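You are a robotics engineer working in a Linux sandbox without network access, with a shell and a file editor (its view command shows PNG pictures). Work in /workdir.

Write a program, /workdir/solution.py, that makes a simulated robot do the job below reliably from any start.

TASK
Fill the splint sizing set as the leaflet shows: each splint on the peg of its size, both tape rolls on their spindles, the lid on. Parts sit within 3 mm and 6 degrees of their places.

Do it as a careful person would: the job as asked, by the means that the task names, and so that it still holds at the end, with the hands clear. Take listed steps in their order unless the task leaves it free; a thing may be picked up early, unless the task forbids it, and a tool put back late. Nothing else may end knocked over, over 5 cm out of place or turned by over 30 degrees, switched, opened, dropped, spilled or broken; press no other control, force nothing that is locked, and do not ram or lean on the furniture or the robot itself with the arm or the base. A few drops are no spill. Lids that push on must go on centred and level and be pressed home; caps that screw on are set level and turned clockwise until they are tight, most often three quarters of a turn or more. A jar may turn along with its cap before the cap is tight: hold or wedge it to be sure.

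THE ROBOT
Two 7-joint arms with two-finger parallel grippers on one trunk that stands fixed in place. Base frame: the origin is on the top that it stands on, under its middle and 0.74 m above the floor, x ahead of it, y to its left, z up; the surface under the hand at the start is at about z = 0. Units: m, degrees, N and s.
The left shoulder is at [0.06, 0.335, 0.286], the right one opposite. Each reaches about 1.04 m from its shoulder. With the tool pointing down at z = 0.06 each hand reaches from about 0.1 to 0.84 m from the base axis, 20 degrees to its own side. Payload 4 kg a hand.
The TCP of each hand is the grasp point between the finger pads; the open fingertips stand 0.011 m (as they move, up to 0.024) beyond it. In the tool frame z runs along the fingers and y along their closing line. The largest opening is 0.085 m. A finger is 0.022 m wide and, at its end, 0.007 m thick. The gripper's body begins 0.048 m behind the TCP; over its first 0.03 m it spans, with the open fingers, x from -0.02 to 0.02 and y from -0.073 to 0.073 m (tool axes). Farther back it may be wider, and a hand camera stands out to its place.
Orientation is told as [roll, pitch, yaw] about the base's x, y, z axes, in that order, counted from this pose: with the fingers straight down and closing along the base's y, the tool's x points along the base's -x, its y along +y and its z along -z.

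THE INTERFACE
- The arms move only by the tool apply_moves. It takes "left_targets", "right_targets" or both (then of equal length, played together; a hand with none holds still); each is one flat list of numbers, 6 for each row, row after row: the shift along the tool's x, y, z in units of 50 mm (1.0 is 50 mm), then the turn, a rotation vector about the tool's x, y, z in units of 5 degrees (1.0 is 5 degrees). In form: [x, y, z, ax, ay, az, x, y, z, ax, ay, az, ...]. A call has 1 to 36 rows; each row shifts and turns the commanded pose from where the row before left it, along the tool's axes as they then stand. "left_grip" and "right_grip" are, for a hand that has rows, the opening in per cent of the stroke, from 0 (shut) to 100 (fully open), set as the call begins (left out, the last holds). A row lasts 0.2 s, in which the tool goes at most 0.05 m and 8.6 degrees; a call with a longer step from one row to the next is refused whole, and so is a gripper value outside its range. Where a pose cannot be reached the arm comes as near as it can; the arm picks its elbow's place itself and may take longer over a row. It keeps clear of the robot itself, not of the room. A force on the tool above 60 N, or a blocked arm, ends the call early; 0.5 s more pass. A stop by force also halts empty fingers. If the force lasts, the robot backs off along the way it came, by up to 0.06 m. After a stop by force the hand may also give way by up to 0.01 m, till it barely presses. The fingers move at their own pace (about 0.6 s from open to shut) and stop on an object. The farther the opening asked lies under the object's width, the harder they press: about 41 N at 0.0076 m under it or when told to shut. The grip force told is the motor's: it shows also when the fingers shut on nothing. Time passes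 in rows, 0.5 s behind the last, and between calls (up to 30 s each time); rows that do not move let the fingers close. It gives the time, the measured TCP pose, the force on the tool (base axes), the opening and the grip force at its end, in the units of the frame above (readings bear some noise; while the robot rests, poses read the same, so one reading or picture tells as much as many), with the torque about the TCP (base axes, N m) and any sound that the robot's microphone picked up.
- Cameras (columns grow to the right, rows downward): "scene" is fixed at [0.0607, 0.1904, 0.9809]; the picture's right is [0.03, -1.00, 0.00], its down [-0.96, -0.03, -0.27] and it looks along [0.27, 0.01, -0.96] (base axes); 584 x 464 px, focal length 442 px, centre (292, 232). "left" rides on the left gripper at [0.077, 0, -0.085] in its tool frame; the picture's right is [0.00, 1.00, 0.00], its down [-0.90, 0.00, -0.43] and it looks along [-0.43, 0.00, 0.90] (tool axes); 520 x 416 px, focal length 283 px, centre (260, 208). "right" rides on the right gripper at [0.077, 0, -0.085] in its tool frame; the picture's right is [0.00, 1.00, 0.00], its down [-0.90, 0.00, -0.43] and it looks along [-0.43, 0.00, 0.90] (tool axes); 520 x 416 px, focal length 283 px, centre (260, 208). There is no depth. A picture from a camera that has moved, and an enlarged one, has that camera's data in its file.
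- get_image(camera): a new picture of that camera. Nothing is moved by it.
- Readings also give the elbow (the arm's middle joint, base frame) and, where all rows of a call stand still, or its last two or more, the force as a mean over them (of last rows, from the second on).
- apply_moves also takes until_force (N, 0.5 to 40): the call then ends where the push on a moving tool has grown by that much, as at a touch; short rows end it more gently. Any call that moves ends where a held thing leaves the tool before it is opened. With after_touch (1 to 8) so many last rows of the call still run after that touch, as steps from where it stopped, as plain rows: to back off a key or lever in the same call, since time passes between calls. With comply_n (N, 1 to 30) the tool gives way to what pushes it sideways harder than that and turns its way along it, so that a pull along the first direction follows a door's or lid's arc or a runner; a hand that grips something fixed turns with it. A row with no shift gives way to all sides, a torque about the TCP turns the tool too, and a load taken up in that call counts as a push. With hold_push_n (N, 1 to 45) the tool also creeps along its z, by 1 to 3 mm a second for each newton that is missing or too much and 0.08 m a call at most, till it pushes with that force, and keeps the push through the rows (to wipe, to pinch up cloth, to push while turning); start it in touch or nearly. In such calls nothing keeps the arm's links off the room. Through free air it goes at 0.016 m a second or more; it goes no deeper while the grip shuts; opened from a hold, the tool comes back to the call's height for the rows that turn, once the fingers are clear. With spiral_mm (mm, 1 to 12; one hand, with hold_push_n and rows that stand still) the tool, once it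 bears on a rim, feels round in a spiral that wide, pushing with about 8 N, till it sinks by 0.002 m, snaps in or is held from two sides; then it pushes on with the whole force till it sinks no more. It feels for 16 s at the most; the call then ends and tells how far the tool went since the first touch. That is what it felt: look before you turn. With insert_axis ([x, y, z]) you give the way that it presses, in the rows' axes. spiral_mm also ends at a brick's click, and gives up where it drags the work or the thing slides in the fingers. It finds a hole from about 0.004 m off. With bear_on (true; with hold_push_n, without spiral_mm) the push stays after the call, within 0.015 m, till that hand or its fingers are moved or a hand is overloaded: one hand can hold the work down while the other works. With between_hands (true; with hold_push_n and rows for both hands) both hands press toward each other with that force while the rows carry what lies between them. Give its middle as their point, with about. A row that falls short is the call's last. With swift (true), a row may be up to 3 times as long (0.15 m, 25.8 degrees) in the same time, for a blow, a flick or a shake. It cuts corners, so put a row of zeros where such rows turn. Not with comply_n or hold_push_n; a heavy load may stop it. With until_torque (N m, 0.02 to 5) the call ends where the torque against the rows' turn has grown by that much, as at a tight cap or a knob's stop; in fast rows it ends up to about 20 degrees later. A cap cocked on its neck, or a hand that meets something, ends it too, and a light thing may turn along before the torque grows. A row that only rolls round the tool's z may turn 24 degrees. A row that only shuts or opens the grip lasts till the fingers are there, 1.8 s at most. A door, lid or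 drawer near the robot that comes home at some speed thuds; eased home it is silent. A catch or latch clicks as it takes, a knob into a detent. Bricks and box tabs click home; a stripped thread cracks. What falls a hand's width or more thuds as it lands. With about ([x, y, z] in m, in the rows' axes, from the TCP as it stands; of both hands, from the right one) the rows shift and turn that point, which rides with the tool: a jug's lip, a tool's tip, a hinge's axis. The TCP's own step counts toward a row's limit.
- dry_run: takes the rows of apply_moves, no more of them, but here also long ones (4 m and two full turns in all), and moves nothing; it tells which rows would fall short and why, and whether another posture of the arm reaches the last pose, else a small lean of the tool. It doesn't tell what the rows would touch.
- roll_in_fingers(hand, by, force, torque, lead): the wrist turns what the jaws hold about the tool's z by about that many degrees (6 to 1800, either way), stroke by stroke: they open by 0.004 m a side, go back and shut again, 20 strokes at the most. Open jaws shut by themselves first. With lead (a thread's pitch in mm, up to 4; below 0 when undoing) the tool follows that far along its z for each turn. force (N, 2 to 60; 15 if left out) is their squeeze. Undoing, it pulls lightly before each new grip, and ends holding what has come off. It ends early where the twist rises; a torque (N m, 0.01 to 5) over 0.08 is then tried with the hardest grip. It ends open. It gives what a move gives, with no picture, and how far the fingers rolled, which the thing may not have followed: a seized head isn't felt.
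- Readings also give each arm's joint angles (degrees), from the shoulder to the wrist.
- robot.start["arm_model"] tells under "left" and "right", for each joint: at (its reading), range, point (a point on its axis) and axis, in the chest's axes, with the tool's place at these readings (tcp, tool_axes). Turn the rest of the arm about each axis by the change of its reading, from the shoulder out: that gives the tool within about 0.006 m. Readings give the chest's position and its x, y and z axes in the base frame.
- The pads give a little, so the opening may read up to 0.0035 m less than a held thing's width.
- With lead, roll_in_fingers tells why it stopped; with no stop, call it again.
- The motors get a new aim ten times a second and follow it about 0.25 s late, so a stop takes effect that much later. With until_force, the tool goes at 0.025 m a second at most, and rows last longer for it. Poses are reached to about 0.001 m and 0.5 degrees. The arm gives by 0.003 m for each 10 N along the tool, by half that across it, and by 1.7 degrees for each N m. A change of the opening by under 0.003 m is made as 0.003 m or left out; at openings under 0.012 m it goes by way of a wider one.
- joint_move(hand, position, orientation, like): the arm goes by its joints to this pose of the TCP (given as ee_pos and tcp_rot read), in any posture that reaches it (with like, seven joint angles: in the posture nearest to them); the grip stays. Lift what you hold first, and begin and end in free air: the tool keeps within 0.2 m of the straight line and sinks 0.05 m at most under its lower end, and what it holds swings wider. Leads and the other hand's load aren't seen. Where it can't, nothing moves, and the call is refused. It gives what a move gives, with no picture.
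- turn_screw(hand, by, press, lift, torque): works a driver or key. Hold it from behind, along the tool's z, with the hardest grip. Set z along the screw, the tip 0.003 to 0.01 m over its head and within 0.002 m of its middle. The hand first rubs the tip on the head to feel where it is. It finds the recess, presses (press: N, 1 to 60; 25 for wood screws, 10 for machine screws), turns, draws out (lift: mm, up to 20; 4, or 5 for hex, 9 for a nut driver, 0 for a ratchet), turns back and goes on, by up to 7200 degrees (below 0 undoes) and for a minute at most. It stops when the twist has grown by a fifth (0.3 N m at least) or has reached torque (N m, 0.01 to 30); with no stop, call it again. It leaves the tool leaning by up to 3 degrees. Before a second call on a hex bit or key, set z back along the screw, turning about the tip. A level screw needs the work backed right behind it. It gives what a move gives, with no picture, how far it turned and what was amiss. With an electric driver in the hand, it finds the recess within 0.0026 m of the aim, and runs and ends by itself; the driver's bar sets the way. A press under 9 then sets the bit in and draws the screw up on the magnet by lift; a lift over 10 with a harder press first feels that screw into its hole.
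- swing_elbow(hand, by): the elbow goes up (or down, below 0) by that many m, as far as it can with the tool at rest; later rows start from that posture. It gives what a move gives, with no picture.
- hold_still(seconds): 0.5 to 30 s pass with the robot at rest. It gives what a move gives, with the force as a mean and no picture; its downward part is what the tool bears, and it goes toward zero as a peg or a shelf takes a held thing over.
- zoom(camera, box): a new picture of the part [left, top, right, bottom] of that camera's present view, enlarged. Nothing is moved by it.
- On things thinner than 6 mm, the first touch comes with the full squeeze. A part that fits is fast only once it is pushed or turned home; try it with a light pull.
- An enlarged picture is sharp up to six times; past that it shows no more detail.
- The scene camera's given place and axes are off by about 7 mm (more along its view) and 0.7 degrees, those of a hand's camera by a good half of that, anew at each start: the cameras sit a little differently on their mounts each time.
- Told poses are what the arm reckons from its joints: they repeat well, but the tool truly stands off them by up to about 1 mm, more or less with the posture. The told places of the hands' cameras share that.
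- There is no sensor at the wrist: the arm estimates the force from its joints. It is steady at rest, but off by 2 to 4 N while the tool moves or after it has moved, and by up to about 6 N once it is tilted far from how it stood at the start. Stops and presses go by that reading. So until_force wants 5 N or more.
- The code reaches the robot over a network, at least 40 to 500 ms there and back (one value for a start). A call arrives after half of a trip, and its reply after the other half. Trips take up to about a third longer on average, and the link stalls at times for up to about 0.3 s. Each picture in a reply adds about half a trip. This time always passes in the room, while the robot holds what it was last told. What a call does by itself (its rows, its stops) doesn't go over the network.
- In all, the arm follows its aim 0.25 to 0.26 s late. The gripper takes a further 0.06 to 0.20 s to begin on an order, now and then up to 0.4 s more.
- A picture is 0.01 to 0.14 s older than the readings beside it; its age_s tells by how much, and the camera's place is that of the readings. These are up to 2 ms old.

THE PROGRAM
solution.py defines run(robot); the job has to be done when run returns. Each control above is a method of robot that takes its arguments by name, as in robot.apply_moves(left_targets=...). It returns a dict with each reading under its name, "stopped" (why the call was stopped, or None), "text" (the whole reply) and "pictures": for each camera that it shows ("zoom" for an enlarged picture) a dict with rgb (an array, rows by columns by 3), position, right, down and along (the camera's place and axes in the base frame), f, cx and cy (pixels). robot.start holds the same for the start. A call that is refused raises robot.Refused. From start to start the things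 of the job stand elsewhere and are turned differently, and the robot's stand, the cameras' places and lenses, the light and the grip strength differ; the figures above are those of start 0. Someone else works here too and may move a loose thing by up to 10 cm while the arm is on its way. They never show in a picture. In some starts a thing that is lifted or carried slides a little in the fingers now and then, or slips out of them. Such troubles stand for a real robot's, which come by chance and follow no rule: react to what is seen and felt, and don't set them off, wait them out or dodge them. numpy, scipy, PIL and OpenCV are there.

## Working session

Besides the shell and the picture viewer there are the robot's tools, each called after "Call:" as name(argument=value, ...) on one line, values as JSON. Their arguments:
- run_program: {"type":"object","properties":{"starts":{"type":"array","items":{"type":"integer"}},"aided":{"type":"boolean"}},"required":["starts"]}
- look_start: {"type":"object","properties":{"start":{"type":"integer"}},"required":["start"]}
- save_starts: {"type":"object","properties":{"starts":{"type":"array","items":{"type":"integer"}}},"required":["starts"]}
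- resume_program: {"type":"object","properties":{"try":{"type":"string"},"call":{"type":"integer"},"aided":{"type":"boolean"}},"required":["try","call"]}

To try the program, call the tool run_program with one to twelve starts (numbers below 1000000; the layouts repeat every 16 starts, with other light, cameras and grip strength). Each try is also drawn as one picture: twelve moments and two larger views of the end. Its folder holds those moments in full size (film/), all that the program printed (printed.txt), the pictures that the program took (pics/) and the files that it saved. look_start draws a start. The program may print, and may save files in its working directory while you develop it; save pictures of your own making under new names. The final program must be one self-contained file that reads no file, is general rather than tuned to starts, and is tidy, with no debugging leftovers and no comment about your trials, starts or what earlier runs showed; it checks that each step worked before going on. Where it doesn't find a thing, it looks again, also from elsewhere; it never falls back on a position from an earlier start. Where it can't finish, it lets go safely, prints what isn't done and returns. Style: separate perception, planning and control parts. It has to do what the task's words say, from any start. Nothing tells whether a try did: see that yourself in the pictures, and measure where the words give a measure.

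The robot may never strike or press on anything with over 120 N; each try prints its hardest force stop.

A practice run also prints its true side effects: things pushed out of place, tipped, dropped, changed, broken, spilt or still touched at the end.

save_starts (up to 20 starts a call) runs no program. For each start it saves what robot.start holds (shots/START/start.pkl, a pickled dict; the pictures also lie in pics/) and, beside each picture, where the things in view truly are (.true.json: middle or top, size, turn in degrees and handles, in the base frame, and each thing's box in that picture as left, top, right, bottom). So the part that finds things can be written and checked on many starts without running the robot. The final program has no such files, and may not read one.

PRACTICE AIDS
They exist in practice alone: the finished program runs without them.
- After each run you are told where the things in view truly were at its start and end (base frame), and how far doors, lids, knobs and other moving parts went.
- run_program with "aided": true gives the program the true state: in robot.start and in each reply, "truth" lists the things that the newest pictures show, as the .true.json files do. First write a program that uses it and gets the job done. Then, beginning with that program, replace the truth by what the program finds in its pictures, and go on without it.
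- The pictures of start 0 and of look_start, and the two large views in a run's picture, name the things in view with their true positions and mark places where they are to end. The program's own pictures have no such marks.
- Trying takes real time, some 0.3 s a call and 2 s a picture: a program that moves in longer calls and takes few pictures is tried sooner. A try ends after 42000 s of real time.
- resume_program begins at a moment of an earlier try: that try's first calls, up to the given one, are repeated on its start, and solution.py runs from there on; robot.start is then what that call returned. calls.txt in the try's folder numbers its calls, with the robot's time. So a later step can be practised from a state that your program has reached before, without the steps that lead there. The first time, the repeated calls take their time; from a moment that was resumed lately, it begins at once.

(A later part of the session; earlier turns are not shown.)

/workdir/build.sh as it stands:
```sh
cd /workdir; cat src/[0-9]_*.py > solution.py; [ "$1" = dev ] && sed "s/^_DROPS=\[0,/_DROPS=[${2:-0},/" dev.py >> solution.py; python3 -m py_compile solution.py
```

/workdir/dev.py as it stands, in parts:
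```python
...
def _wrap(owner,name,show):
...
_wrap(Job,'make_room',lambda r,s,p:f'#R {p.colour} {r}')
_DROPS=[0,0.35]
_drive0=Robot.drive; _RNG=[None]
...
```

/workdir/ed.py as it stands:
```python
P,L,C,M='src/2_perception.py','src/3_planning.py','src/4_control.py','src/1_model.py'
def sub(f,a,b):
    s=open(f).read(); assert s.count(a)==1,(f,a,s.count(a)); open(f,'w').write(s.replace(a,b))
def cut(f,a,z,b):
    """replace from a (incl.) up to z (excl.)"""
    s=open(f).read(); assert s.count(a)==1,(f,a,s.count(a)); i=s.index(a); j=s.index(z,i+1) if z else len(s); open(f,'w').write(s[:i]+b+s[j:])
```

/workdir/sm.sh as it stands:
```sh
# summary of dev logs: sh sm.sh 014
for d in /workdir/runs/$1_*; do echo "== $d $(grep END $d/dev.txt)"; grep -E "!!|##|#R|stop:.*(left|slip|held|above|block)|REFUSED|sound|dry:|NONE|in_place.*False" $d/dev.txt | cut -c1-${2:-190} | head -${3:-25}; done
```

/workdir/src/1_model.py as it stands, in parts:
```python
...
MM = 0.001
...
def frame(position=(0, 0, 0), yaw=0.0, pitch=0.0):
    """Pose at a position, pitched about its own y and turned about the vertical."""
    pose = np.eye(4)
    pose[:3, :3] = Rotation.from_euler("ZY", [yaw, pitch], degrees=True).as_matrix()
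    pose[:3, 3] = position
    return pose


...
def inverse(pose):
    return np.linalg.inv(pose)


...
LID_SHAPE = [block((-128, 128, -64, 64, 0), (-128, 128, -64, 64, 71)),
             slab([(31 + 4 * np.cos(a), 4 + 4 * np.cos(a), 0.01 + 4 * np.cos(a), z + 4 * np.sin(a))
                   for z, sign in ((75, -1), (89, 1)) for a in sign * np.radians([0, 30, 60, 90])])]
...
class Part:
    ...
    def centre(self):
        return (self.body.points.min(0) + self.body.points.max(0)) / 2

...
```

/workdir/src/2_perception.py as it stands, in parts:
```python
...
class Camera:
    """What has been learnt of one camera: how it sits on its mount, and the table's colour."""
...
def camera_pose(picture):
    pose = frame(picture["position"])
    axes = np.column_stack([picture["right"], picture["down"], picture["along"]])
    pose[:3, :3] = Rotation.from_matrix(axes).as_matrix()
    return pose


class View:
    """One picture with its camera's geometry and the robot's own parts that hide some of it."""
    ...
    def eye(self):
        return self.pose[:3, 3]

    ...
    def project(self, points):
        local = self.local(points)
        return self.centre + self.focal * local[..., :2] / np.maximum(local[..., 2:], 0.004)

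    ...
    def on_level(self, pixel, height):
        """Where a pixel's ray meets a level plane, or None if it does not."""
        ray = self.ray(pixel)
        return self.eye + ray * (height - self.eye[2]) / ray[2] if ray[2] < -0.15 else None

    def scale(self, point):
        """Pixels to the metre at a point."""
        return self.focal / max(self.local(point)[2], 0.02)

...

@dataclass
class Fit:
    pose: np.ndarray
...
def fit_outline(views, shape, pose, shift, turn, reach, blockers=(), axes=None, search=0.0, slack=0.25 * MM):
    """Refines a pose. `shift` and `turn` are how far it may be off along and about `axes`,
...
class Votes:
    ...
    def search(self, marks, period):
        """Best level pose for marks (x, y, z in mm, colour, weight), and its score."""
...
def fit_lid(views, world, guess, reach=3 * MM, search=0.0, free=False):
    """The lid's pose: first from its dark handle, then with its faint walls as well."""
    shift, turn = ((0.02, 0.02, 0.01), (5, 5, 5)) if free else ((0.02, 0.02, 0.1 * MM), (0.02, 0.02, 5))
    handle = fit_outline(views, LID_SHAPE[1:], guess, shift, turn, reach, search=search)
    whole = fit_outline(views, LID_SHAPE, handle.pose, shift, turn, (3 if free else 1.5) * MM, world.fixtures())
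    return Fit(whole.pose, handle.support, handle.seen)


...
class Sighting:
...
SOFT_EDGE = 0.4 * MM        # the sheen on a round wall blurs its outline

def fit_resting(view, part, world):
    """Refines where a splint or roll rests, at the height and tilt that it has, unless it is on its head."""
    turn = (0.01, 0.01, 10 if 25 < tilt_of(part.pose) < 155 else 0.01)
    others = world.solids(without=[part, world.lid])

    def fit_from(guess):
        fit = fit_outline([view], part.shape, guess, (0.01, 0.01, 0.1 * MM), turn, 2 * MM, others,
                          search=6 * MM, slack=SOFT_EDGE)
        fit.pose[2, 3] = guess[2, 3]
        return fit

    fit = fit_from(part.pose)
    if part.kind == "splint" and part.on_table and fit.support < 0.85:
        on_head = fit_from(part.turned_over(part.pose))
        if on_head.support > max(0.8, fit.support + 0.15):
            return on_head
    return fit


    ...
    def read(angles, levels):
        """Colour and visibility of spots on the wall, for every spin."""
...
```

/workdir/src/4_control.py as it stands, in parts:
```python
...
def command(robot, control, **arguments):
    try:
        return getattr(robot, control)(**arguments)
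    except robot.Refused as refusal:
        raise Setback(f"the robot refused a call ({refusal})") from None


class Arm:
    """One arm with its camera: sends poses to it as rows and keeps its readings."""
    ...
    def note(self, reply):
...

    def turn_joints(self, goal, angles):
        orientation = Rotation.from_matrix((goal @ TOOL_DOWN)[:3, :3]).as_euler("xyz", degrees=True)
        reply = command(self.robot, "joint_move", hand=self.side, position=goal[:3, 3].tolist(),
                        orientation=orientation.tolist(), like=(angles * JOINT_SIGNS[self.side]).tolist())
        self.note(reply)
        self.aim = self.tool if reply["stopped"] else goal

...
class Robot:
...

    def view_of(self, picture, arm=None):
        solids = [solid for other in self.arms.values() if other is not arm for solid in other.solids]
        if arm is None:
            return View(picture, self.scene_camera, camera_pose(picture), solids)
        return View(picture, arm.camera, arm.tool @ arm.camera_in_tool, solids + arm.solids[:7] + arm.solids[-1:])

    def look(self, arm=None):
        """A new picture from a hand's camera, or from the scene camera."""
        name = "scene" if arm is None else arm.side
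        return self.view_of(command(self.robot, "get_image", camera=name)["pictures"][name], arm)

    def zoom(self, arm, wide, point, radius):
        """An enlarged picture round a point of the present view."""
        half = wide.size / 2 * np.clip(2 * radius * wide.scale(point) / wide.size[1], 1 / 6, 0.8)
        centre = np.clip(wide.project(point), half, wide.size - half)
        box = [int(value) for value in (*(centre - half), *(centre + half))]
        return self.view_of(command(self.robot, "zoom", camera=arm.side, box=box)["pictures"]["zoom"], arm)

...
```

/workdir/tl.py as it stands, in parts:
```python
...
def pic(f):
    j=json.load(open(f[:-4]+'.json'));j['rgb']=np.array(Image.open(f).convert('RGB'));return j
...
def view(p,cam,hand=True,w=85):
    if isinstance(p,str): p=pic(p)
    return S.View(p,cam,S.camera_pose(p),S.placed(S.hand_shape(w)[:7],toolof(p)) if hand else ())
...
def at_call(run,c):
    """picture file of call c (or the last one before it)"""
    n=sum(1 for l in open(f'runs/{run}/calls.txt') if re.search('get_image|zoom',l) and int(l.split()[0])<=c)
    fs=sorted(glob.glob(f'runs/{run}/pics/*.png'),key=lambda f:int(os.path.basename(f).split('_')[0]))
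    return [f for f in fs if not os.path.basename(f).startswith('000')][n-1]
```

View /workdir/m.png

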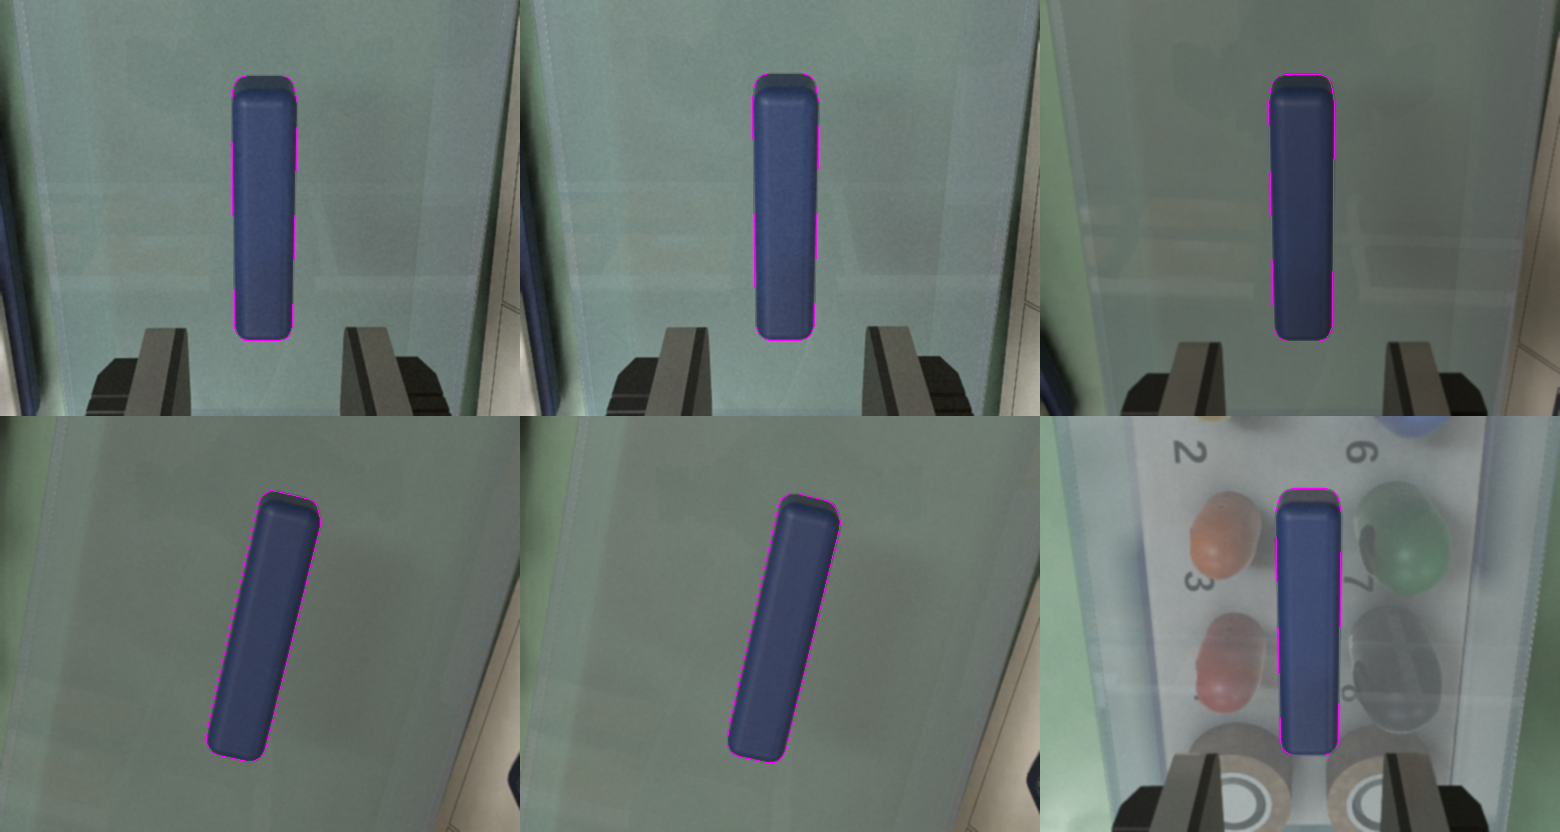

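```bash
cd /workdir && cat runs/020_start68/pics/$(basename $(python3 -c "from tl import *;print(at_call('020_start68',387))") .png).json | head -c 900; echo; python3 - <<'E'
from tl import *
from scipy.spatial.transform import Rotation as R
def show(run,cs):
    P=[S.camera_pose(json.load(open(at_call(run,c)[:-4]+'.json'))) for c in cs]
    for c,p in zip(cs,P):
        d=np.linalg.inv(P[0])@p; print(run,c,d[:3,3]*1e3,R.from_matrix(d[:3,:3]).as_rotvec(degrees=True))
show('020_start68',range(386,392)); show('020_start67',(478,479)); show('018_start43',(425,426,427)); show('020_start70',(467,468))
run='020_start68'; out=[]
calls=[(int(l.split()[0]),l.split()[-1]) for l in open(f'runs/{run}/calls.txt') if l.split()[0].isdigit()]
for (a,x),(b,y) in zip(calls,calls[1:]):
    if x=='get_image' and y=='zoom':
        p,q=[S.camera_pose(json.load(open(at_call(run,c)[:-4]+'.json'))) for c in (a,b)]
        d=np.linalg.inv(p)@q; out.append([np.linalg.norm(d[:3,3])*1e3,R.from_matrix(d[:3,:3]).magnitude()*57.3])
print(np.percentile(out,[50,90,100],axis=0))
E
```

```text
{"position": [0.5203, 0.1552, 0.2676], "right": [0.7102, -0.704, -0.0014], "down": [-0.6356, -0.642, 0.4288], "along": [-0.3028, -0.3037, -0.9034], "f": 766.4, "cx": 254.6, "cy": 258.1, "age_s": 0.036}
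020_start68 386 [0. 0. 0.] [ 0. -0.  0.]
020_start68 387 [-0.4234 -0.2156  0.4519] [-0.0546  0.0383 -0.0365]
020_start68 388 [-0.3526 -0.237   0.6629] [-0.0735  0.0467 -0.041 ]
020_start68 389 [-0.3528 -0.1943  0.5726] [-0.0717  0.0446 -0.041 ]
020_start68 390 [-0.3528 -0.1943  0.5726] [-0.0664  0.0467 -0.043 ]
020_start68 391 [-0.3528 -0.1943  0.5726] [-0.0633  0.0447 -0.043 ]
020_start67 478 [0. 0. 0.] [ 0.  0. -0.]
020_start67 479 [-0.9891  0.0508 -0.1977] [-0.0231 -0.0172 -0.0445]
018_start43 425 [-0.  0.  0.] [-0. -0. -0.]
018_start43 426 [-0.  0.  0.] [ 0.0066 -0.0045  0.0009]
018_start43 427 [-0.  0.  0.] [ 0.0057 -0.0045 -0.0012]
020_start70 467 [0. 0. 0.] [-0. -0.  0.]
020_start70 468 [-0.0708  0.1917  0.0908] [ 0.0136  0.0217 -0.0127]
[[0.1414 0.0262]
 [0.349  0.0444]
 [0.7141 0.076 ]]
```

```bash
cd /workdir && cat > t23.py <<'E'
from tl import *
import cv2
# do the told poses of a wide picture and its zoom explain the shift between the two images?
res=[]
for run in ['020_start68','020_start67','020_start72','020_start70']:
    calls=[(int(l.split()[0]),l.split()[-1]) for l in open(f'runs/{run}/calls.txt') if l.split()[0].isdigit()]
    for (a,x),(b,y) in zip(calls,calls[1:]):
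        if x=='get_image' and y=='zoom':
            p,q=pic(at_call(run,a)),pic(at_call(run,b))
            cam=S.Camera(); w,z=view(p,cam,False),view(q,cam,False)
            k=q['f']/p['f']; M=np.array([[k,0,z.centre[0]-k*w.centre[0]],[0,k,z.centre[1]-k*w.centre[1]]])
            g=lambda im:cv2.GaussianBlur(im.astype(np.float32).mean(2),(0,0),2.5)
            A=g(cv2.warpAffine(p['rgb'],M,tuple(z.size),flags=cv2.INTER_CUBIC))[:280]; B=g(q['rgb'])[:280]
            try: cc,W=cv2.findTransformECC(A,B,np.eye(2,3,dtype=np.float32),cv2.MOTION_TRANSLATION)
            except cv2.error: continue
            pt=z.on_level(np.array([260,140.]),.03)
            if pt is None or cc<.98: continue
            pred=z.project(pt)-(M@np.append(w.project(pt),1))
            res.append([*(W[:,2]/z.scale(pt)*1e3),*(pred/z.scale(pt)*1e3)])
res=np.array(res); res=res[np.argsort(-np.hypot(*res[:,2:].T))]
print(res[:25].round(2)); print(len(res),'rms seen',res[:,:2].std(0),'rms seen-pred',(res[:,:2]-res[:,2:]).std(0),res[:,:2].mean(0))
E
python3 t23.py
```

```text
[[ 1.27  0.47  1.1  -0.13]
 [ 0.45  0.29  0.47  0.38]
 [-0.68  0.37 -0.53  0.27]
 [ 0.07 -0.25  0.21 -0.38]
 [-0.13 -0.48 -0.04 -0.37]
 [-0.32  0.18 -0.29  0.2 ]
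 [ 0.29  0.13  0.31  0.17]
 [ 0.07 -0.03  0.31 -0.1 ]
 [-0.14  0.03 -0.19  0.24]
 [ 0.4   0.15  0.29 -0.09]
 [ 0.05 -0.23  0.3  -0.03]
 [ 0.22 -0.21  0.29  0.03]
 [ 0.08 -0.34  0.06 -0.29]
 [-0.2  -0.36 -0.14 -0.24]
 [-0.08 -0.17 -0.2  -0.2 ]
 [-0.08 -0.07 -0.2   0.19]
 [ 0.18 -0.24  0.2  -0.17]
 [-0.03  0.09 -0.06  0.26]
 [ 0.05 -0.1   0.26  0.04]
 [ 0.2  -0.15  0.17 -0.18]
 [-0.04 -0.15  0.19 -0.16]
 [ 0.03  0.12  0.08  0.23]
 [ 0.18  0.09  0.23  0.08]
 [-0.35 -0.01 -0.23 -0.06]
 [-0.13 -0.14 -0.24  0.02]]
323 rms seen [0.1296 0.1108] rms seen-pred [0.0781 0.0919] [-0.0204 -0.0426]
```

```bash
cd /workdir && python3 - <<'E'
from ed import *
cut(C,"    def view_of(self, picture, arm=None):","    def look(self, arm=None):",'''    def view_of(self, picture, arm=None):
        """A picture as a view. A hand settles a little after a move, so its pose is noted anew from its camera's."""
        told = camera_pose(picture)
        solids = [solid for other in self.arms.values() if other is not arm for solid in other.solids]
        if arm is None:
            return View(picture, self.scene_camera, told, solids)
        arm.tool = told @ inverse(arm.camera_in_tool)
        return View(picture, arm.camera, told, solids + arm.solids[:7] + arm.solids[-1:])

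''')
sub(P,"handle = fit_outline(views, LID_SHAPE[1:], guess, shift, turn, reach, search=search)","handle = fit_outline(views, LID_SHAPE[1:], guess, shift, turn, reach, search=search, slack=0.35 * MM)")
E
sh build.sh; grep -n "SOFT_EDGE" src/*.py | head -3; python3 - <<'E'
from tl import *
import pickle
from scipy.spatial.transform import Rotation as R
for s in range(0,16,3):
    st=pickle.load(open(f'shots/{s}/start.pkl','rb'))
    for side in S.SIDES:
        t=S.frame(st[f'{side}_ee_pos']); t[:3,:3]=R.from_euler('xyz',st[f'{side}_tcp_rot'],degrees=True).as_matrix(); t=t@S.TOOL_DOWN
        c=np.linalg.inv(t)@S.camera_pose(st['pictures'][side]); print(s,side,c[:3,3]*1e3,R.from_matrix(c[:3,:3]).as_euler('zyx',degrees=True))
E
```

```text
src/2_perception.py:593:SOFT_EDGE = 0.4 * MM        # the sheen on a round wall blurs its outline
src/2_perception.py:603:                          search=6 * MM, slack=SOFT_EDGE)
src/2_perception.py:621:                      slack=SOFT_EDGE)
0 left [ 77.6   0.1 -85.1] [ 90.0074 -25.5323   0.0045]
0 right [ 77.3035  -0.7    -85.0704] [ 90.0642 -25.5015   0.0474]
3 left [ 76.9   1.  -85.1] [ 89.9756 -25.4887   0.0244]
3 right [ 77.8995   0.336  -85.3   ] [ 89.985  -25.4683  -0.0143]
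6 left [ 75.2002   0.0688 -84.5   ] [ 90.0244 -25.4682  -0.0235]
6 right [ 76.4498   1.0337 -85.1336] [ 90.1169 -25.4195   0.0341]
9 left [ 76.3  -0.9 -85.5] [ 89.9936 -25.6323   0.0406]
9 right [ 75.6   0.1 -85. ] [ 89.9978 -25.5836   0.0843]
12 left [ 77.    0.9 -84.9] [ 90.0192 -25.5579   0.0286]
12 right [ 77.8006   0.2642 -84.7   ] [ 89.9428 -25.5631  -0.0092]
15 left [ 75.7514   0.0161 -85.1324] [ 89.9749 -25.4349  -0.0388]
15 right [ 76.6   0.8 -84.9] [ 90.0015 -25.5323  -0.006 ]
```

```bash
cd /workdir && python3 - <<'E'
from ed import *
sub(P,"slack=0.35 * MM)","slack=SOFT_EDGE)")
sub(P,"""SOFT_EDGE = 0.4 * MM        # the sheen on a round wall blurs its outline


def fit_resting""","def fit_resting")
sub(P,"""@dataclass
class Fit:""","""SOFT_EDGE = 0.4 * MM        # the sheen on a round wall blurs its outline


@dataclass
class Fit:""")
E
sed -n '/measuring a part from close by/,+4p' src/2_perception.py; sh build.sh dev 0; cat > chk.py <<'E'
# end state from the dev logs: worst offset (mm) and turn (deg) of the parts against the true stand
import sys,glob,re,numpy as np
cols='white yellow orange red purple blue green black'.split()
for d in sorted(glob.glob(f'/workdir/runs/{sys.argv[1]}_*')):
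    T={m[1]:(np.array(m[2].split(),float),float(m[3]),float(m[4])) for m in re.finditer(r'TRUE (\w+) \[(.*?)\] \((\S+), (\S+)\)',open(d+'/dev.txt').read())}
    if 'stand' not in T: print(d,'no truth'); continue
    c,y,_=T['stand']; a=np.radians(y); R=np.array([[np.cos(a),np.sin(a)],[-np.sin(a),np.cos(a)]]); w=lambda x,p=360:abs((x+p/2)%p-p/2)
    off=[np.linalg.norm(R@(T[k][0]-c)[:2]-(-102+46*(i%4),-28 if i<4 else 30)) for i,k in enumerate(cols)]+[np.linalg.norm(abs(R@(T[k][0]-c)[:2])-(93,29)) for k in('tape0','tape1')]+[np.linalg.norm((T['navy'][0]-c)[:2])]
    dz=[abs(T[k][0][2]-z) for k,z in zip(cols+['tape0','tape1','navy'],[41.5+1.08*i for i in range(8)]+[34.5,34.5,60.5])]
    print(d.split('/')[-1],f'off {max(off):.1f} dz {max(dz):.1f} turn {max([w(T[k][1]-y) for k in cols]+[w(T["navy"][1]-y,180)]):.0f} tilt {max(T[k][2] for k in cols+["tape0","tape1","navy"]):.0f}')
E
python3 chk.py 020
```

```text
# ---- measuring a part from close by ---------------------------------------------------------

def fit_resting(view, part, world):
    """Refines where a splint or roll rests, at the height and tilt that it has, unless it is on its head."""
    turn = (0.01, 0.01, 10 if 25 < tilt_of(part.pose) < 155 else 0.01)
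020_start64 off 1.6 dz 0.5 turn 2 tilt 0
020_start65 off 1.2 dz 0.5 turn 1 tilt 0
020_start66 off 1.4 dz 0.5 turn 2 tilt 0
020_start67 off 1.0 dz 0.5 turn 1 tilt 0
020_start68 off 0.9 dz 0.5 turn 1 tilt 0
020_start69 off 1.4 dz 0.5 turn 1 tilt 0
020_start70 off 1.3 dz 0.5 turn 2 tilt 0
020_start71 off 1.2 dz 0.5 turn 1 tilt 0
020_start72 off 1.4 dz 0.5 turn 2 tilt 0
020_start73 off 1.2 dz 0.5 turn 1 tilt 0
020_start74 off 1.4 dz 0.5 turn 1 tilt 0
020_start75 off 1.4 dz 0.5 turn 1 tilt 0
```

Call:
run_program(starts=[72,76,77,78,79,80,81,82], aided=true)

```text
start 72: the program ran to its end; ended at 603 s after 445 calls; force stops 0; side effects: none; picture: runs/021_start72/film.png
truly, at the start (base frame, m): sizing stand middle [0.367, 0.232, 0.025], turned -137.0 degrees; white mallet splint middle [0.57, 0.272, 0.02], turned -145.0 degrees; yellow mallet splint middle [0.115, 0.04, 0.021], turned -5.0 degrees; orange mallet splint middle [0.254, 0.016, 0.022], turned -175.0 degrees; red mallet splint middle [0.424, 0.519, 0.023], turned -139.0 degrees; purple mallet splint middle [0.285, 0.056, 0.024], turned 12.0 degrees; blue mallet splint middle [0.155, 0.093, 0.025], turned 5.0 degrees; green mallet splint middle [0.61, 0.304, 0.026], turned 168.0 degrees; black mallet splint middle [0.352, 0.378, 0.027], turned -1.0 degrees; strapping tape roll middle [0.553, 0.355, 0.013], turned 168.0 degrees; strapping tape roll middle [0.201, -0.092, 0.013], turned 50.0 degrees; sizing set lid middle [0.463, 0.117, 0.047], turned -135.0 degrees; sizing set leaflet middle [0.609, -0.027, 0.133], turned -133.0 degrees
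truly, at the end (base frame, m): sizing stand middle [0.365, 0.232, 0.025], turned -137.0 degrees; white mallet splint middle [0.42, 0.322, 0.042], turned -138.0 degrees; yellow mallet splint middle [0.387, 0.29, 0.043], turned -138.0 degrees; orange mallet splint middle [0.353, 0.259, 0.044], turned -137.0 degrees; red mallet splint middle [0.32, 0.228, 0.045], turned -139.0 degrees; purple mallet splint middle [0.46, 0.279, 0.046], turned -138.0 degrees; blue mallet splint middle [0.426, 0.248, 0.047], turned -135.0 degrees; green mallet splint middle [0.392, 0.217, 0.048], turned -137.0 degrees; black mallet splint middle [0.359, 0.186, 0.049], turned -137.0 degrees; strapping tape roll middle [0.316, 0.147, 0.035], turned 169.0 degrees; strapping tape roll middle [0.276, 0.19, 0.035], turned 80.0 degrees; sizing set lid middle [0.365, 0.233, 0.061], turned -137.0 degrees; sizing set leaflet middle [0.609, -0.027, 0.133], turned -133.0 degrees; set sleeves carton middle [0.237, -0.414, 0.06], turned -133.0 degrees
The set is filled and closed.

start 76: the program ran to its end; ended at 669 s after 479 calls; force stops 0; side effects: none; picture: runs/021_start76/film.png
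truly, at the start (base frame, m): sizing stand middle [0.35, 0.188, 0.025], turned 64.0 degrees; white mallet splint middle [0.572, 0.069, 0.02], turned 161.0 degrees; yellow mallet splint middle [0.192, 0.238, 0.021], turned -24.0 degrees; orange mallet splint middle [0.19, 0.032, 0.022], turned 13.0 degrees; red mallet splint middle [0.583, -0.106, 0.023], turned -112.0 degrees; purple mallet splint middle [0.041, -0.082, 0.024], turned -98.0 degrees; blue mallet splint middle [0.222, -0.013, 0.025], turned -169.0 degrees; green mallet splint middle [0.505, 0.057, 0.026], turned 168.0 degrees; black mallet splint middle [0.701, 0.112, 0.027], turned 94.0 degrees; strapping tape roll middle [0.633, 0.145, 0.013], turned -91.0 degrees; strapping tape roll middle [0.127, 0.002, 0.013], turned 17.0 degrees; sizing set lid middle [0.35, -0.11, 0.047], turned 180.0 degrees; sizing set leaflet middle [0.356, -0.294, 0.133], turned 178.0 degrees
truly, at the end (base frame, m): sizing stand middle [0.348, 0.189, 0.025], turned 63.0 degrees; white mallet splint middle [0.327, 0.085, 0.042], turned 64.0 degrees; yellow mallet splint middle [0.348, 0.127, 0.043], turned 64.0 degrees; orange mallet splint middle [0.368, 0.168, 0.044], turned 62.0 degrees; red mallet splint middle [0.389, 0.209, 0.045], turned 61.0 degrees; purple mallet splint middle [0.275, 0.111, 0.046], turned 63.0 degrees; blue mallet splint middle [0.295, 0.152, 0.047], turned 63.0 degrees; green mallet splint middle [0.316, 0.194, 0.048], turned 63.0 degrees; black mallet splint middle [0.336, 0.235, 0.049], turned 64.0 degrees; strapping tape roll middle [0.363, 0.286, 0.035], turned -57.0 degrees; strapping tape roll middle [0.415, 0.259, 0.035], turned -54.0 degrees; sizing set lid middle [0.347, 0.189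, 0.061], turned -117.0 degrees
The set is filled and closed.

start 77: the program ran to its end; ended at 601 s after 458 calls; force stops 0; side effects: none; picture: runs/021_start77/film.png
truly, at the start (base frame, m): sizing stand middle [0.335, 0.204, 0.025], turned -134.0 degrees; white mallet splint middle [0.52, 0.27, 0.02], turned 151.0 degrees; yellow mallet splint middle [0.119, 0.212, 0.021], turned -117.0 degrees; orange mallet splint middle [0.176, 0.285, 0.022], turned 43.0 degrees; red mallet splint middle [0.416, 0.395, 0.023], turned 95.0 degrees; purple mallet splint middle [0.2, 0.066, 0.024], turned -68.0 degrees; blue mallet splint middle [0.271, 0.349, 0.025], turned 67.0 degrees; green mallet splint middle [0.596, 0.242, 0.026], turned -146.0 degrees; black mallet splint middle [0.531, 0.536, 0.027], turned 3.0 degrees; strapping tape roll middle [0.629, 0.332, 0.013], turned -31.0 degrees; strapping tape roll middle [0.156, -0.008, 0.013], turned 118.0 degrees; sizing set lid middle [0.459, 0.11, 0.047], turned -135.0 degrees; sizing set leaflet middle [0.595, -0.031, 0.133], turned -134.0 degrees
truly, at the end (base frame, m): sizing stand middle [0.335, 0.204, 0.025], turned -134.0 degrees; white mallet splint middle [0.386, 0.296, 0.042], turned -134.0 degrees; yellow mallet splint middle [0.354, 0.263, 0.043], turned -134.0 degrees; orange mallet splint middle [0.322, 0.23, 0.044], turned -137.0 degrees; red mallet splint middle [0.29, 0.198, 0.045], turned -134.0 degrees; purple mallet splint middle [0.428, 0.255, 0.046], turned -133.0 degrees; blue mallet splint middle [0.395, 0.223, 0.047], turned -135.0 degrees; green mallet splint middle [0.363, 0.189, 0.048], turned -135.0 degrees; black mallet splint middle [0.331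, 0.156, 0.049], turned -134.0 degrees; strapping tape roll middle [0.291, 0.116, 0.035], turned -124.0 degrees; strapping tape roll middle [0.249, 0.157, 0.035], turned 110.0 degrees; sizing set lid middle [0.335, 0.202, 0.061], turned -134.0 degrees; sizing set leaflet middle [0.595, -0.031, 0.133], turned -134.0 degrees; set sleeves carton middle [0.237, -0.414, 0.06], turned -133.0 degrees
The set is filled and closed.

start 78: the program ran to its end; ended at 633 s after 451 calls; force stops 0; side effects: none; picture: runs/021_start78/film.png
truly, at the start (base frame, m): sizing stand middle [0.366, 0.222, 0.025], turned -132.0 degrees; white mallet splint middle [0.299, 0.297, 0.02], turned 39.0 degrees; yellow mallet splint middle [0.206, 0.091, 0.021], turned -144.0 degrees; orange mallet splint middle [0.308, -0.054, 0.022], turned -127.0 degrees; red mallet splint middle [0.578, 0.391, 0.023], turned 142.0 degrees; purple mallet splint middle [0.146, 0.204, 0.024], turned -64.0 degrees; blue mallet splint middle [0.217, -0.04, 0.025], turned 107.0 degrees; green mallet splint middle [0.686, 0.243, 0.026], turned -172.0 degrees; black mallet splint middle [0.591, 0.301, 0.027], turned -24.0 degrees; strapping tape roll middle [0.227, 0.352, 0.013], turned -33.0 degrees; strapping tape roll middle [0.237, -0.103, 0.013], turned -143.0 degrees; sizing set lid middle [0.482, 0.115, 0.047], turned -134.0 degrees; sizing set leaflet middle [0.593, -0.027, 0.133], turned -135.0 degrees
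truly, at the end (base frame, m): sizing stand middle [0.366, 0.223, 0.025], turned -132.0 degrees; white mallet splint middle [0.413, 0.318, 0.042], turned -134.0 degrees; yellow mallet splint middle [0.383, 0.283, 0.043], turned -133.0 degrees; orange mallet splint middle [0.352, 0.249, 0.044], turned -132.0 degrees; red mallet splint middle [0.322, 0.215, 0.045], turned -132.0 degrees; purple mallet splint middle [0.456, 0.278, 0.046], turned -133.0 degrees; blue mallet splint middle [0.426, 0.245, 0.047], turned -131.0 degrees; green mallet splint middle [0.394, 0.21, 0.048], turned -132.0 degrees; black mallet splint middle [0.364, 0.177, 0.049], turned -131.0 degrees; strapping tape roll middle [0.325, 0.134, 0.035], turned -21.0 degrees; strapping tape roll middle [0.282, 0.174, 0.035], turned -119.0 degrees; sizing set lid middle [0.366, 0.224, 0.061], turned -132.0 degrees; sizing set leaflet middle [0.593, -0.027, 0.133], turned -135.0 degrees
The set is filled and closed.

start 79: the program ran to its end; ended at 667 s after 478 calls; force stops 0; side effects: none; picture: runs/021_start79/film.png
truly, at the start (base frame, m): sizing stand middle [0.332, 0.254, 0.025], turned -135.0 degrees; white mallet splint middle [0.34, 0.418, 0.02], turned 34.0 degrees; yellow mallet splint middle [0.101, 0.158, 0.021], turned 108.0 degrees; orange mallet splint middle [0.139, 0.106, 0.022], turned -144.0 degrees; red mallet splint middle [0.532, 0.318, 0.023], turned -147.0 degrees; blue mallet splint middle [0.112, 0.052, 0.025], turned -82.0 degrees; green mallet splint middle [0.502, 0.27, 0.026], turned -47.0 degrees; black mallet splint middle [0.327, 0.49, 0.027], turned 77.0 degrees; strapping tape roll middle [0.585, 0.284, 0.013], turned -81.0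 degrees; strapping tape roll middle [0.125, 0.254, 0.013], turned -123.0 degrees; sizing set lid middle [0.406, 0.115, 0.047], turned -137.0 degrees; sizing set leaflet middle [0.587, 0.036, 0.133], turned -136.0 degrees
truly, at the end (base frame, m): sizing stand middle [0.332, 0.254, 0.025], turned -135.0 degrees; white mallet splint middle [0.384, 0.346, 0.042], turned -136.0 degrees; yellow mallet splint middle [0.352, 0.314, 0.043], turned -134.0 degrees; orange mallet splint middle [0.319, 0.281, 0.044], turned -136.0 degrees; red mallet splint middle [0.286, 0.248, 0.045], turned -135.0 degrees; purple mallet splint middle [0.425, 0.305, 0.046], turned -135.0 degrees; blue mallet splint middle [0.393, 0.273, 0.047], turned -135.0 degrees; green mallet splint middle [0.36, 0.24, 0.048], turned -137.0 degrees; black mallet splint middle [0.328, 0.208, 0.049], turned -135.0 degrees; strapping tape roll middle [0.287, 0.167, 0.035], turned -71.0 degrees; strapping tape roll middle [0.245, 0.209, 0.035], turned -150.0 degrees; sizing set lid middle [0.332, 0.255, 0.061], turned -135.0 degrees; sizing set leaflet middle [0.587, 0.036, 0.133], turned -136.0 degrees
red splint (size 4): the fingers have missed the red splint (size 4)
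The set is filled and closed.

start 80: the program ran to its end; ended at 541 s after 446 calls; force stops 0; side effects: none; picture: runs/021_start80/film.png
truly, at the start (base frame, m): sizing stand middle [0.371, 0.224, 0.025], turned -139.0 degrees; white mallet splint middle [0.537, 0.343, 0.02], turned 27.0 degrees; yellow mallet splint middle [0.176, 0.17, 0.021], turned -171.0 degrees; orange mallet splint middle [0.296, -0.019, 0.022], turned -175.0 degrees; red mallet splint middle [0.552, 0.254, 0.023], turned 103.0 degrees; purple mallet splint middle [0.212, 0.108, 0.024], turned 89.0 degrees; blue mallet splint middle [0.134, 0.212, 0.025], turned -102.0 degrees; green mallet splint middle [0.496, 0.448, 0.026], turned -7.0 degrees; black mallet splint middle [0.273, 0.336, 0.027], turned -164.0 degrees; strapping tape roll middle [0.573, 0.48, 0.013], turned 120.0 degrees; strapping tape roll middle [0.166, 0.053, 0.013], turned 64.0 degrees; sizing set lid middle [0.46, 0.09, 0.047], turned -134.0 degrees; sizing set leaflet middle [0.593, -0.038, 0.133], turned -137.0 degrees
truly, at the end (base frame, m): sizing stand middle [0.371, 0.224, 0.025], turned -139.0 degrees; white mallet splint middle [0.429, 0.312, 0.042], turned -139.0 degrees; yellow mallet splint middle [0.394, 0.282, 0.043], turned -138.0 degrees; orange mallet splint middle [0.36, 0.251, 0.044], turned -138.0 degrees; red mallet splint middle [0.326, 0.221, 0.045], turned -140.0 degrees; purple mallet splint middle [0.468, 0.269, 0.046], turned -139.0 degrees; blue mallet splint middle [0.433, 0.238, 0.047], turned -138.0 degrees; green mallet splint middle [0.398, 0.207, 0.048], turned -139.0 degrees; black mallet splint middle [0.364, 0.178, 0.049], turned -136.0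 degrees; strapping tape roll middle [0.32, 0.14, 0.035], turned 13.0 degrees; strapping tape roll middle [0.282, 0.183, 0.035], turned 93.0 degrees; sizing set lid middle [0.371, 0.223, 0.061], turned -139.0 degrees; sizing set leaflet middle [0.593, -0.038, 0.133], turned -137.0 degrees; set sleeves carton middle [0.237, -0.414, 0.06], turned -133.0 degrees
tape roll 1: the fingers have missed the tape roll 1
The set is filled and closed.

start 81: the program ran to its end; ended at 634 s after 459 calls; force stops 0; side effects: none; picture: runs/021_start81/film.png
truly, at the start (base frame, m): sizing stand middle [0.352, 0.202, 0.025], turned -136.0 degrees; white mallet splint middle [0.534, 0.37, 0.02], turned 12.0 degrees; yellow mallet splint middle [0.171, -0.081, 0.021], turned -123.0 degrees; orange mallet splint middle [0.131, 0.188, 0.022], turned -45.0 degrees; red mallet splint middle [0.394, 0.426, 0.023], turned 146.0 degrees; purple mallet splint middle [0.278, -0.03, 0.024], turned -79.0 degrees; blue mallet splint middle [0.219, 0.01, 0.025], turned -142.0 degrees; green mallet splint middle [0.48, 0.515, 0.026], turned 30.0 degrees; black mallet splint middle [0.313, 0.363, 0.027], turned 67.0 degrees; strapping tape roll middle [0.458, 0.35, 0.013], turned 155.0 degrees; strapping tape roll middle [0.256, 0.322, 0.013], turned 74.0 degrees; sizing set lid middle [0.467, 0.099, 0.047], turned -135.0 degrees; sizing set leaflet middle [0.585, -0.048, 0.133], turned -135.0 degrees
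truly, at the end (base frame, m): sizing stand middle [0.355, 0.202, 0.025], turned -136.0 degrees; white mallet splint middle [0.41, 0.292, 0.042], turned -138.0 degrees; yellow mallet splint middle [0.376, 0.261, 0.043], turned -137.0 degrees; orange mallet splint middle [0.343, 0.229, 0.044], turned -135.0 degrees; red mallet splint middle [0.309, 0.197, 0.045], turned -137.0 degrees; purple mallet splint middle [0.45, 0.251, 0.046], turned -136.0 degrees; blue mallet splint middle [0.416, 0.219, 0.047], turned -136.0 degrees; green mallet splint middle [0.383, 0.187, 0.048], turned -137.0 degrees; black mallet splint middle [0.35, 0.155, 0.049], turned -135.0 degrees; strapping tape roll middle [0.308, 0.116, 0.035], turned 85.0 degrees; strapping tape roll middle [0.268, 0.159, 0.035], turned 34.0 degrees; sizing set lid middle [0.355, 0.201, 0.061], turned -136.0 degrees; sizing set leaflet middle [0.585, -0.048, 0.133], turned -135.0 degrees
The set is filled and closed.

start 82: the program ran to its end; ended at 530 s after 470 calls; force stops 0; side effects: none; picture: runs/021_start82/film.png
truly, at the start (base frame, m): sizing stand middle [0.325, 0.267, 0.025], turned 0.0 degrees; white mallet splint middle [0.545, 0.361, 0.02], turned 2.0 degrees; yellow mallet splint middle [0.077, 0.044, 0.021], turned 175.0 degrees; orange mallet splint middle [0.132, -0.026, 0.022], turned 51.0 degrees; red mallet splint middle [0.544, 0.302, 0.023], turned -53.0 degrees; purple mallet splint middle [0.188, 0.145, 0.024], turned 52.0 degrees; blue mallet splint middle [0.227, 0.045, 0.025], turned -130.0 degrees; green mallet splint middle [0.616, 0.252, 0.026], turned -163.0 degrees; black mallet splint middle [0.472, 0.474, 0.027], turned 26.0 degrees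; strapping tape roll middle [0.639, 0.317, 0.013], turned 63.0 degrees; strapping tape roll middle [0.143, 0.065, 0.013], turned -13.0 degrees; sizing set lid middle [0.467, 0.099, 0.047], turned -135.0 degrees; sizing set leaflet middle [0.579, -0.042, 0.133], turned -135.0 degrees
truly, at the end (base frame, m): sizing stand middle [0.326, 0.267, 0.025], turned 0.0 degrees; white mallet splint middle [0.224, 0.239, 0.042], turned 0.0 degrees; yellow mallet splint middle [0.27, 0.24, 0.043], turned -1.0 degrees; orange mallet splint middle [0.316, 0.239, 0.044], turned -1.0 degrees; red mallet splint middle [0.362, 0.239, 0.045], turned 1.0 degrees; purple mallet splint middle [0.224, 0.298, 0.046], turned 0.0 degrees; blue mallet splint middle [0.27, 0.298, 0.047], turned 0.0 degrees; green mallet splint middle [0.316, 0.297, 0.048], turned -1.0 degrees; black mallet splint middle [0.363, 0.297, 0.049], turned 0.0 degrees; strapping tape roll middle [0.42, 0.239, 0.035], turned 33.0 degrees; strapping tape roll middle [0.42, 0.296, 0.035], turned 28.0 degrees; sizing set lid middle [0.327, 0.266, 0.061], turned 0.0 degrees; set sleeves carton middle [0.237, -0.414, 0.06], turned -133.0 degrees; sizing set leaflet middle [0.579, -0.042, 0.133], turned -135.0 degrees
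blue splint (size 6): the blue splint (size 6) has been moved
The set is filled and closed.
```

```bash
cd /workdir; python3 chk.py 021; sh sm.sh 021 150 14 | grep -v "stop:"; python3 - <<'E'
import glob,re,numpy as np
for r in ('018','020','021'):
    e={k:[] for k in('fit_resting','fit_on_post','fit_held','fit_lid')}; sp=[]; ft=[]; stops=0
    for f in glob.glob(f'runs/{r}_*/dev.txt'):
        for l in open(f):
            m=re.search(r'\] (fit_\w+) .*sup ([\d.]+).*true-est \[(.*?)\] y\S+ tilt 0/0',l)
            if m and m[1] in e and float(m[2])>.7:
                v=np.array(m[3].split(),float)
                if np.abs(v).max()<5: e[m[1]].append(v)
            m=re.search(r'SPIN \w+ post 1 .* err (-?[\d.]+)',l)
            if m: sp.append(float(m[1]))
            m=re.search(r'feel_towards short (\S+) err\[(.*?)\]',l)
            if m: ft.append(np.array(m[2].split(),float))
            stops+='force on the tool changed' in l
    print(r,{k:np.sqrt((np.array(v)**2).mean(0)).round(2).tolist() for k,v in e.items()},'spin',np.std(sp).round(2),'feel',np.sqrt((np.array(ft)**2).mean(0)).round(2),'stops',stops,len(ft))
E
```

```text
021_start72 off 1.2 dz 0.5 turn 2 tilt 0
021_start76 off 1.7 dz 0.5 turn 2 tilt 0
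021_start77 off 2.0 dz 0.5 turn 3 tilt 0
021_start78 off 1.0 dz 0.5 turn 2 tilt 0
021_start79 off 1.0 dz 0.5 turn 2 tilt 0
021_start80 off 1.9 dz 0.5 turn 3 tilt 0
021_start81 off 1.5 dz 0.5 turn 2 tilt 0
021_start82 off 1.4 dz 0.5 turn 1 tilt 0
== /workdir/runs/021_start72 [602s c445] END cpu 27
[270s c184] in_place purple splint (size 5) False [0.3 0.  4. ] y0.1 t0.0
[557s c403] in_place blue splint (size 6) False [0.1 0.  0. ] y4.3 t0.0
[557s c410] review #R flagged ['blue']
== /workdir/runs/021_start76 [668s c479] END cpu 28
[373s c250] in_place orange splint (size 3) False [-0.1  0.1  0. ] y5.3 t0.0
[377s c254] in_place orange splint (size 3) False [0.2 0.  0. ] y6.0 t0.0
[512s c350] in_place white splint (size 1) False [-0.3  0.2  0. ] y5.1 t0.0
[515s c354] in_place white splint (size 1) False [-0.3 -0.   0. ] y6.9 t0.0
[620s c448] review #R flagged []
== /workdir/runs/021_start77 [600s c458] END cpu 29
[284s c204] in_place red splint (size 4) False [0.2 0.1 0. ] y-9.1 t0.0
[288s c208] in_place red splint (size 4) False [ 0.3 -0.1  0. ] y-10.5 t0.0
[358s c266] in_place orange splint (size 3) False [0.1 0.3 0. ] y-3.7 t0.0
[362s c270] in_place orange splint (size 3) False [ 0.2 -0.   0. ] y-3.4 t0.0
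[567s c435] review #R flagged []
== /workdir/runs/021_start78 [632s c451] END cpu 27
[468s c322] in_place white splint (size 1) False [-0.2  0.1  0. ] y-18.2 t0.0
[472s c326] in_place white splint (size 1) False [-0.1  0.   0. ] y-17.1 t0.0
[501s c349] in_place white splint (size 1) False [-0.1  0.   0. ] y-4.7 t0.0
[595s c428] review #R flagged []
== /workdir/runs/021_start79 [666s c478] END cpu 33
[322s c211]   !! advance the fingers have missed the red splint (size 4)
[324s c213] ## TRUTH moved red [532. 318.  23.] (-147.0, 0) -> [559. 391.  23.] -149.0 0
[356s c241] in_place red splint (size 4) False [-0.3  0.1  0. ] y-8.4 t0.0
[359s c245] in_place red splint (size 4) False [-0.1  0.   0. ] y-8.7 t0.0
[632s c455] review #R flagged []
== /workdir/runs/021_start80 [541s c446] END cpu 27
[256s c188] in_place purple splint (size 5) False [-0. -0.  0.] y-10.2 t0.0
[260s c192] in_place purple splint (size 5) False [-0.6  0.3  0. ] y-9.6 t0.0
[316s c243] in_place red splint (size 4) False [0.4 0.3 0. ] y-4.2 t0.0
[442s c352]   !! advance the fingers have missed the tape roll 1
[444s c354] ## TRUTH moved tape0 [573. 480.  13.] (120.0, 0) -> [530. 567.  13.] 127.0 0
[511s c423] review #R flagged []
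== /workdir/runs/021_start81 [632s c459] END cpu 27
[438s c303] in_place white splint (size 1) False [0.3 0.  3.3] y0.8 t0.0
[472s c330] in_place white splint (size 1) False [-0.2 -0.   3.2] y3.8 t0.0
[591s c423] in_place red splint (size 4) False [-0.1  0.2  0. ] y3.9 t0.0
[591s c428] review #R flagged ['red']
== /workdir/runs/021_start82 [530s c470] END cpu 28
[163s c127] ## TRUTH moved blue [227.  45.  25.] (-130.0, 0) -> [234. -26.  25.] -130.0 0
[163s c128]   !! advance the blue splint (size 6) has been moved
[190s c155] in_place blue splint (size 6) False [-0.1  0.2  0. ] y5.7 t0.0
[195s c159] in_place blue splint (size 6) False [-0.1 -0.   0. ] y5.7 t0.0
[497s c433] in_place orange splint (size 3) False [-0.2 -0.1  0. ] y-3.6 t0.0
[497s c437] review #R flagged ['orange']
[497s c439] in_place orange splint (size 3) False [-0.1 -0.1  0. ] y-4.3 t0.0
018 {'fit_resting': [0.58, 0.6, 0.3], 'fit_on_post': [0.63, 0.69, 0.32], 'fit_held': [0.66, 0.55, 0.56], 'fit_lid': [0.65, 0.68, 0.78]} spin 1.0 feel [0.37 0.38 1.41] stops 9 249
020 {'fit_resting': [0.48, 0.54, 0.31], 'fit_on_post': [0.56, 0.59, 0.42], 'fit_held': [0.49, 0.53, 0.48], 'fit_lid': [0.83, 0.79, 0.75]} spin 1.21 feel [0.36 0.34 1.39] stops 21 311
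021 {'fit_resting': [0.75, 0.72, 0.31], 'fit_on_post': [0.82, 0.79, 0.42], 'fit_held': [1.45, 1.31, 0.65], 'fit_lid': [0.81, 0.71, 0.79]} spin 1.01 feel [0.46 0.42 1.67] stops 17 206
```

```bash
cd /workdir && python3 - <<'E'
from ed import *
cut(C,"    def view_of(self, picture, arm=None):","    def zoom(self, arm, wide, point, radius):",'''    def view_of(self, picture, arm=None):
        solids = [solid for other in self.arms.values() if other is not arm for solid in other.solids]
        if arm is None:
            return View(picture, self.scene_camera, camera_pose(picture), solids)
        return View(picture, arm.camera, arm.tool @ arm.camera_in_tool, solids + arm.solids[:7] + arm.solids[-1:])

    def look(self, arm=None):
        """A new picture from a hand's camera, once the hand has come to rest, or from the scene camera."""
        if arm is not None:
            arm.settle()
        name = "scene" if arm is None else arm.side
        return self.view_of(command(self.robot, "get_image", camera=name)["pictures"][name], arm)

''')
sub(C,'''    def turn_joints(self, goal, angles):''','''    def settle(self):
        self.note(command(self.robot, "hold_still", seconds=0.5))

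    def turn_joints(self, goal, angles):''')
sub('/workdir/dev.py',"_DROPS=[0,0.35]","""_settle0=Arm.settle
def _settle(s):
    t=s.tool; _settle0(s); _LAST['settle']=(s.tool-t)[:3,3]*1e3
Arm.settle=_settle
_wrap(Robot,'view_of',lambda r,s,p,a=None:'' if a is None else f'CAM {a.side} {(camera_pose(p)-r.told)[:3,3]*1e3} settle {_LAST.pop("settle",None)}')
_DROPS=[0,0.35]""")
E
sh build.sh dev 0
```

```text
(no output)
```

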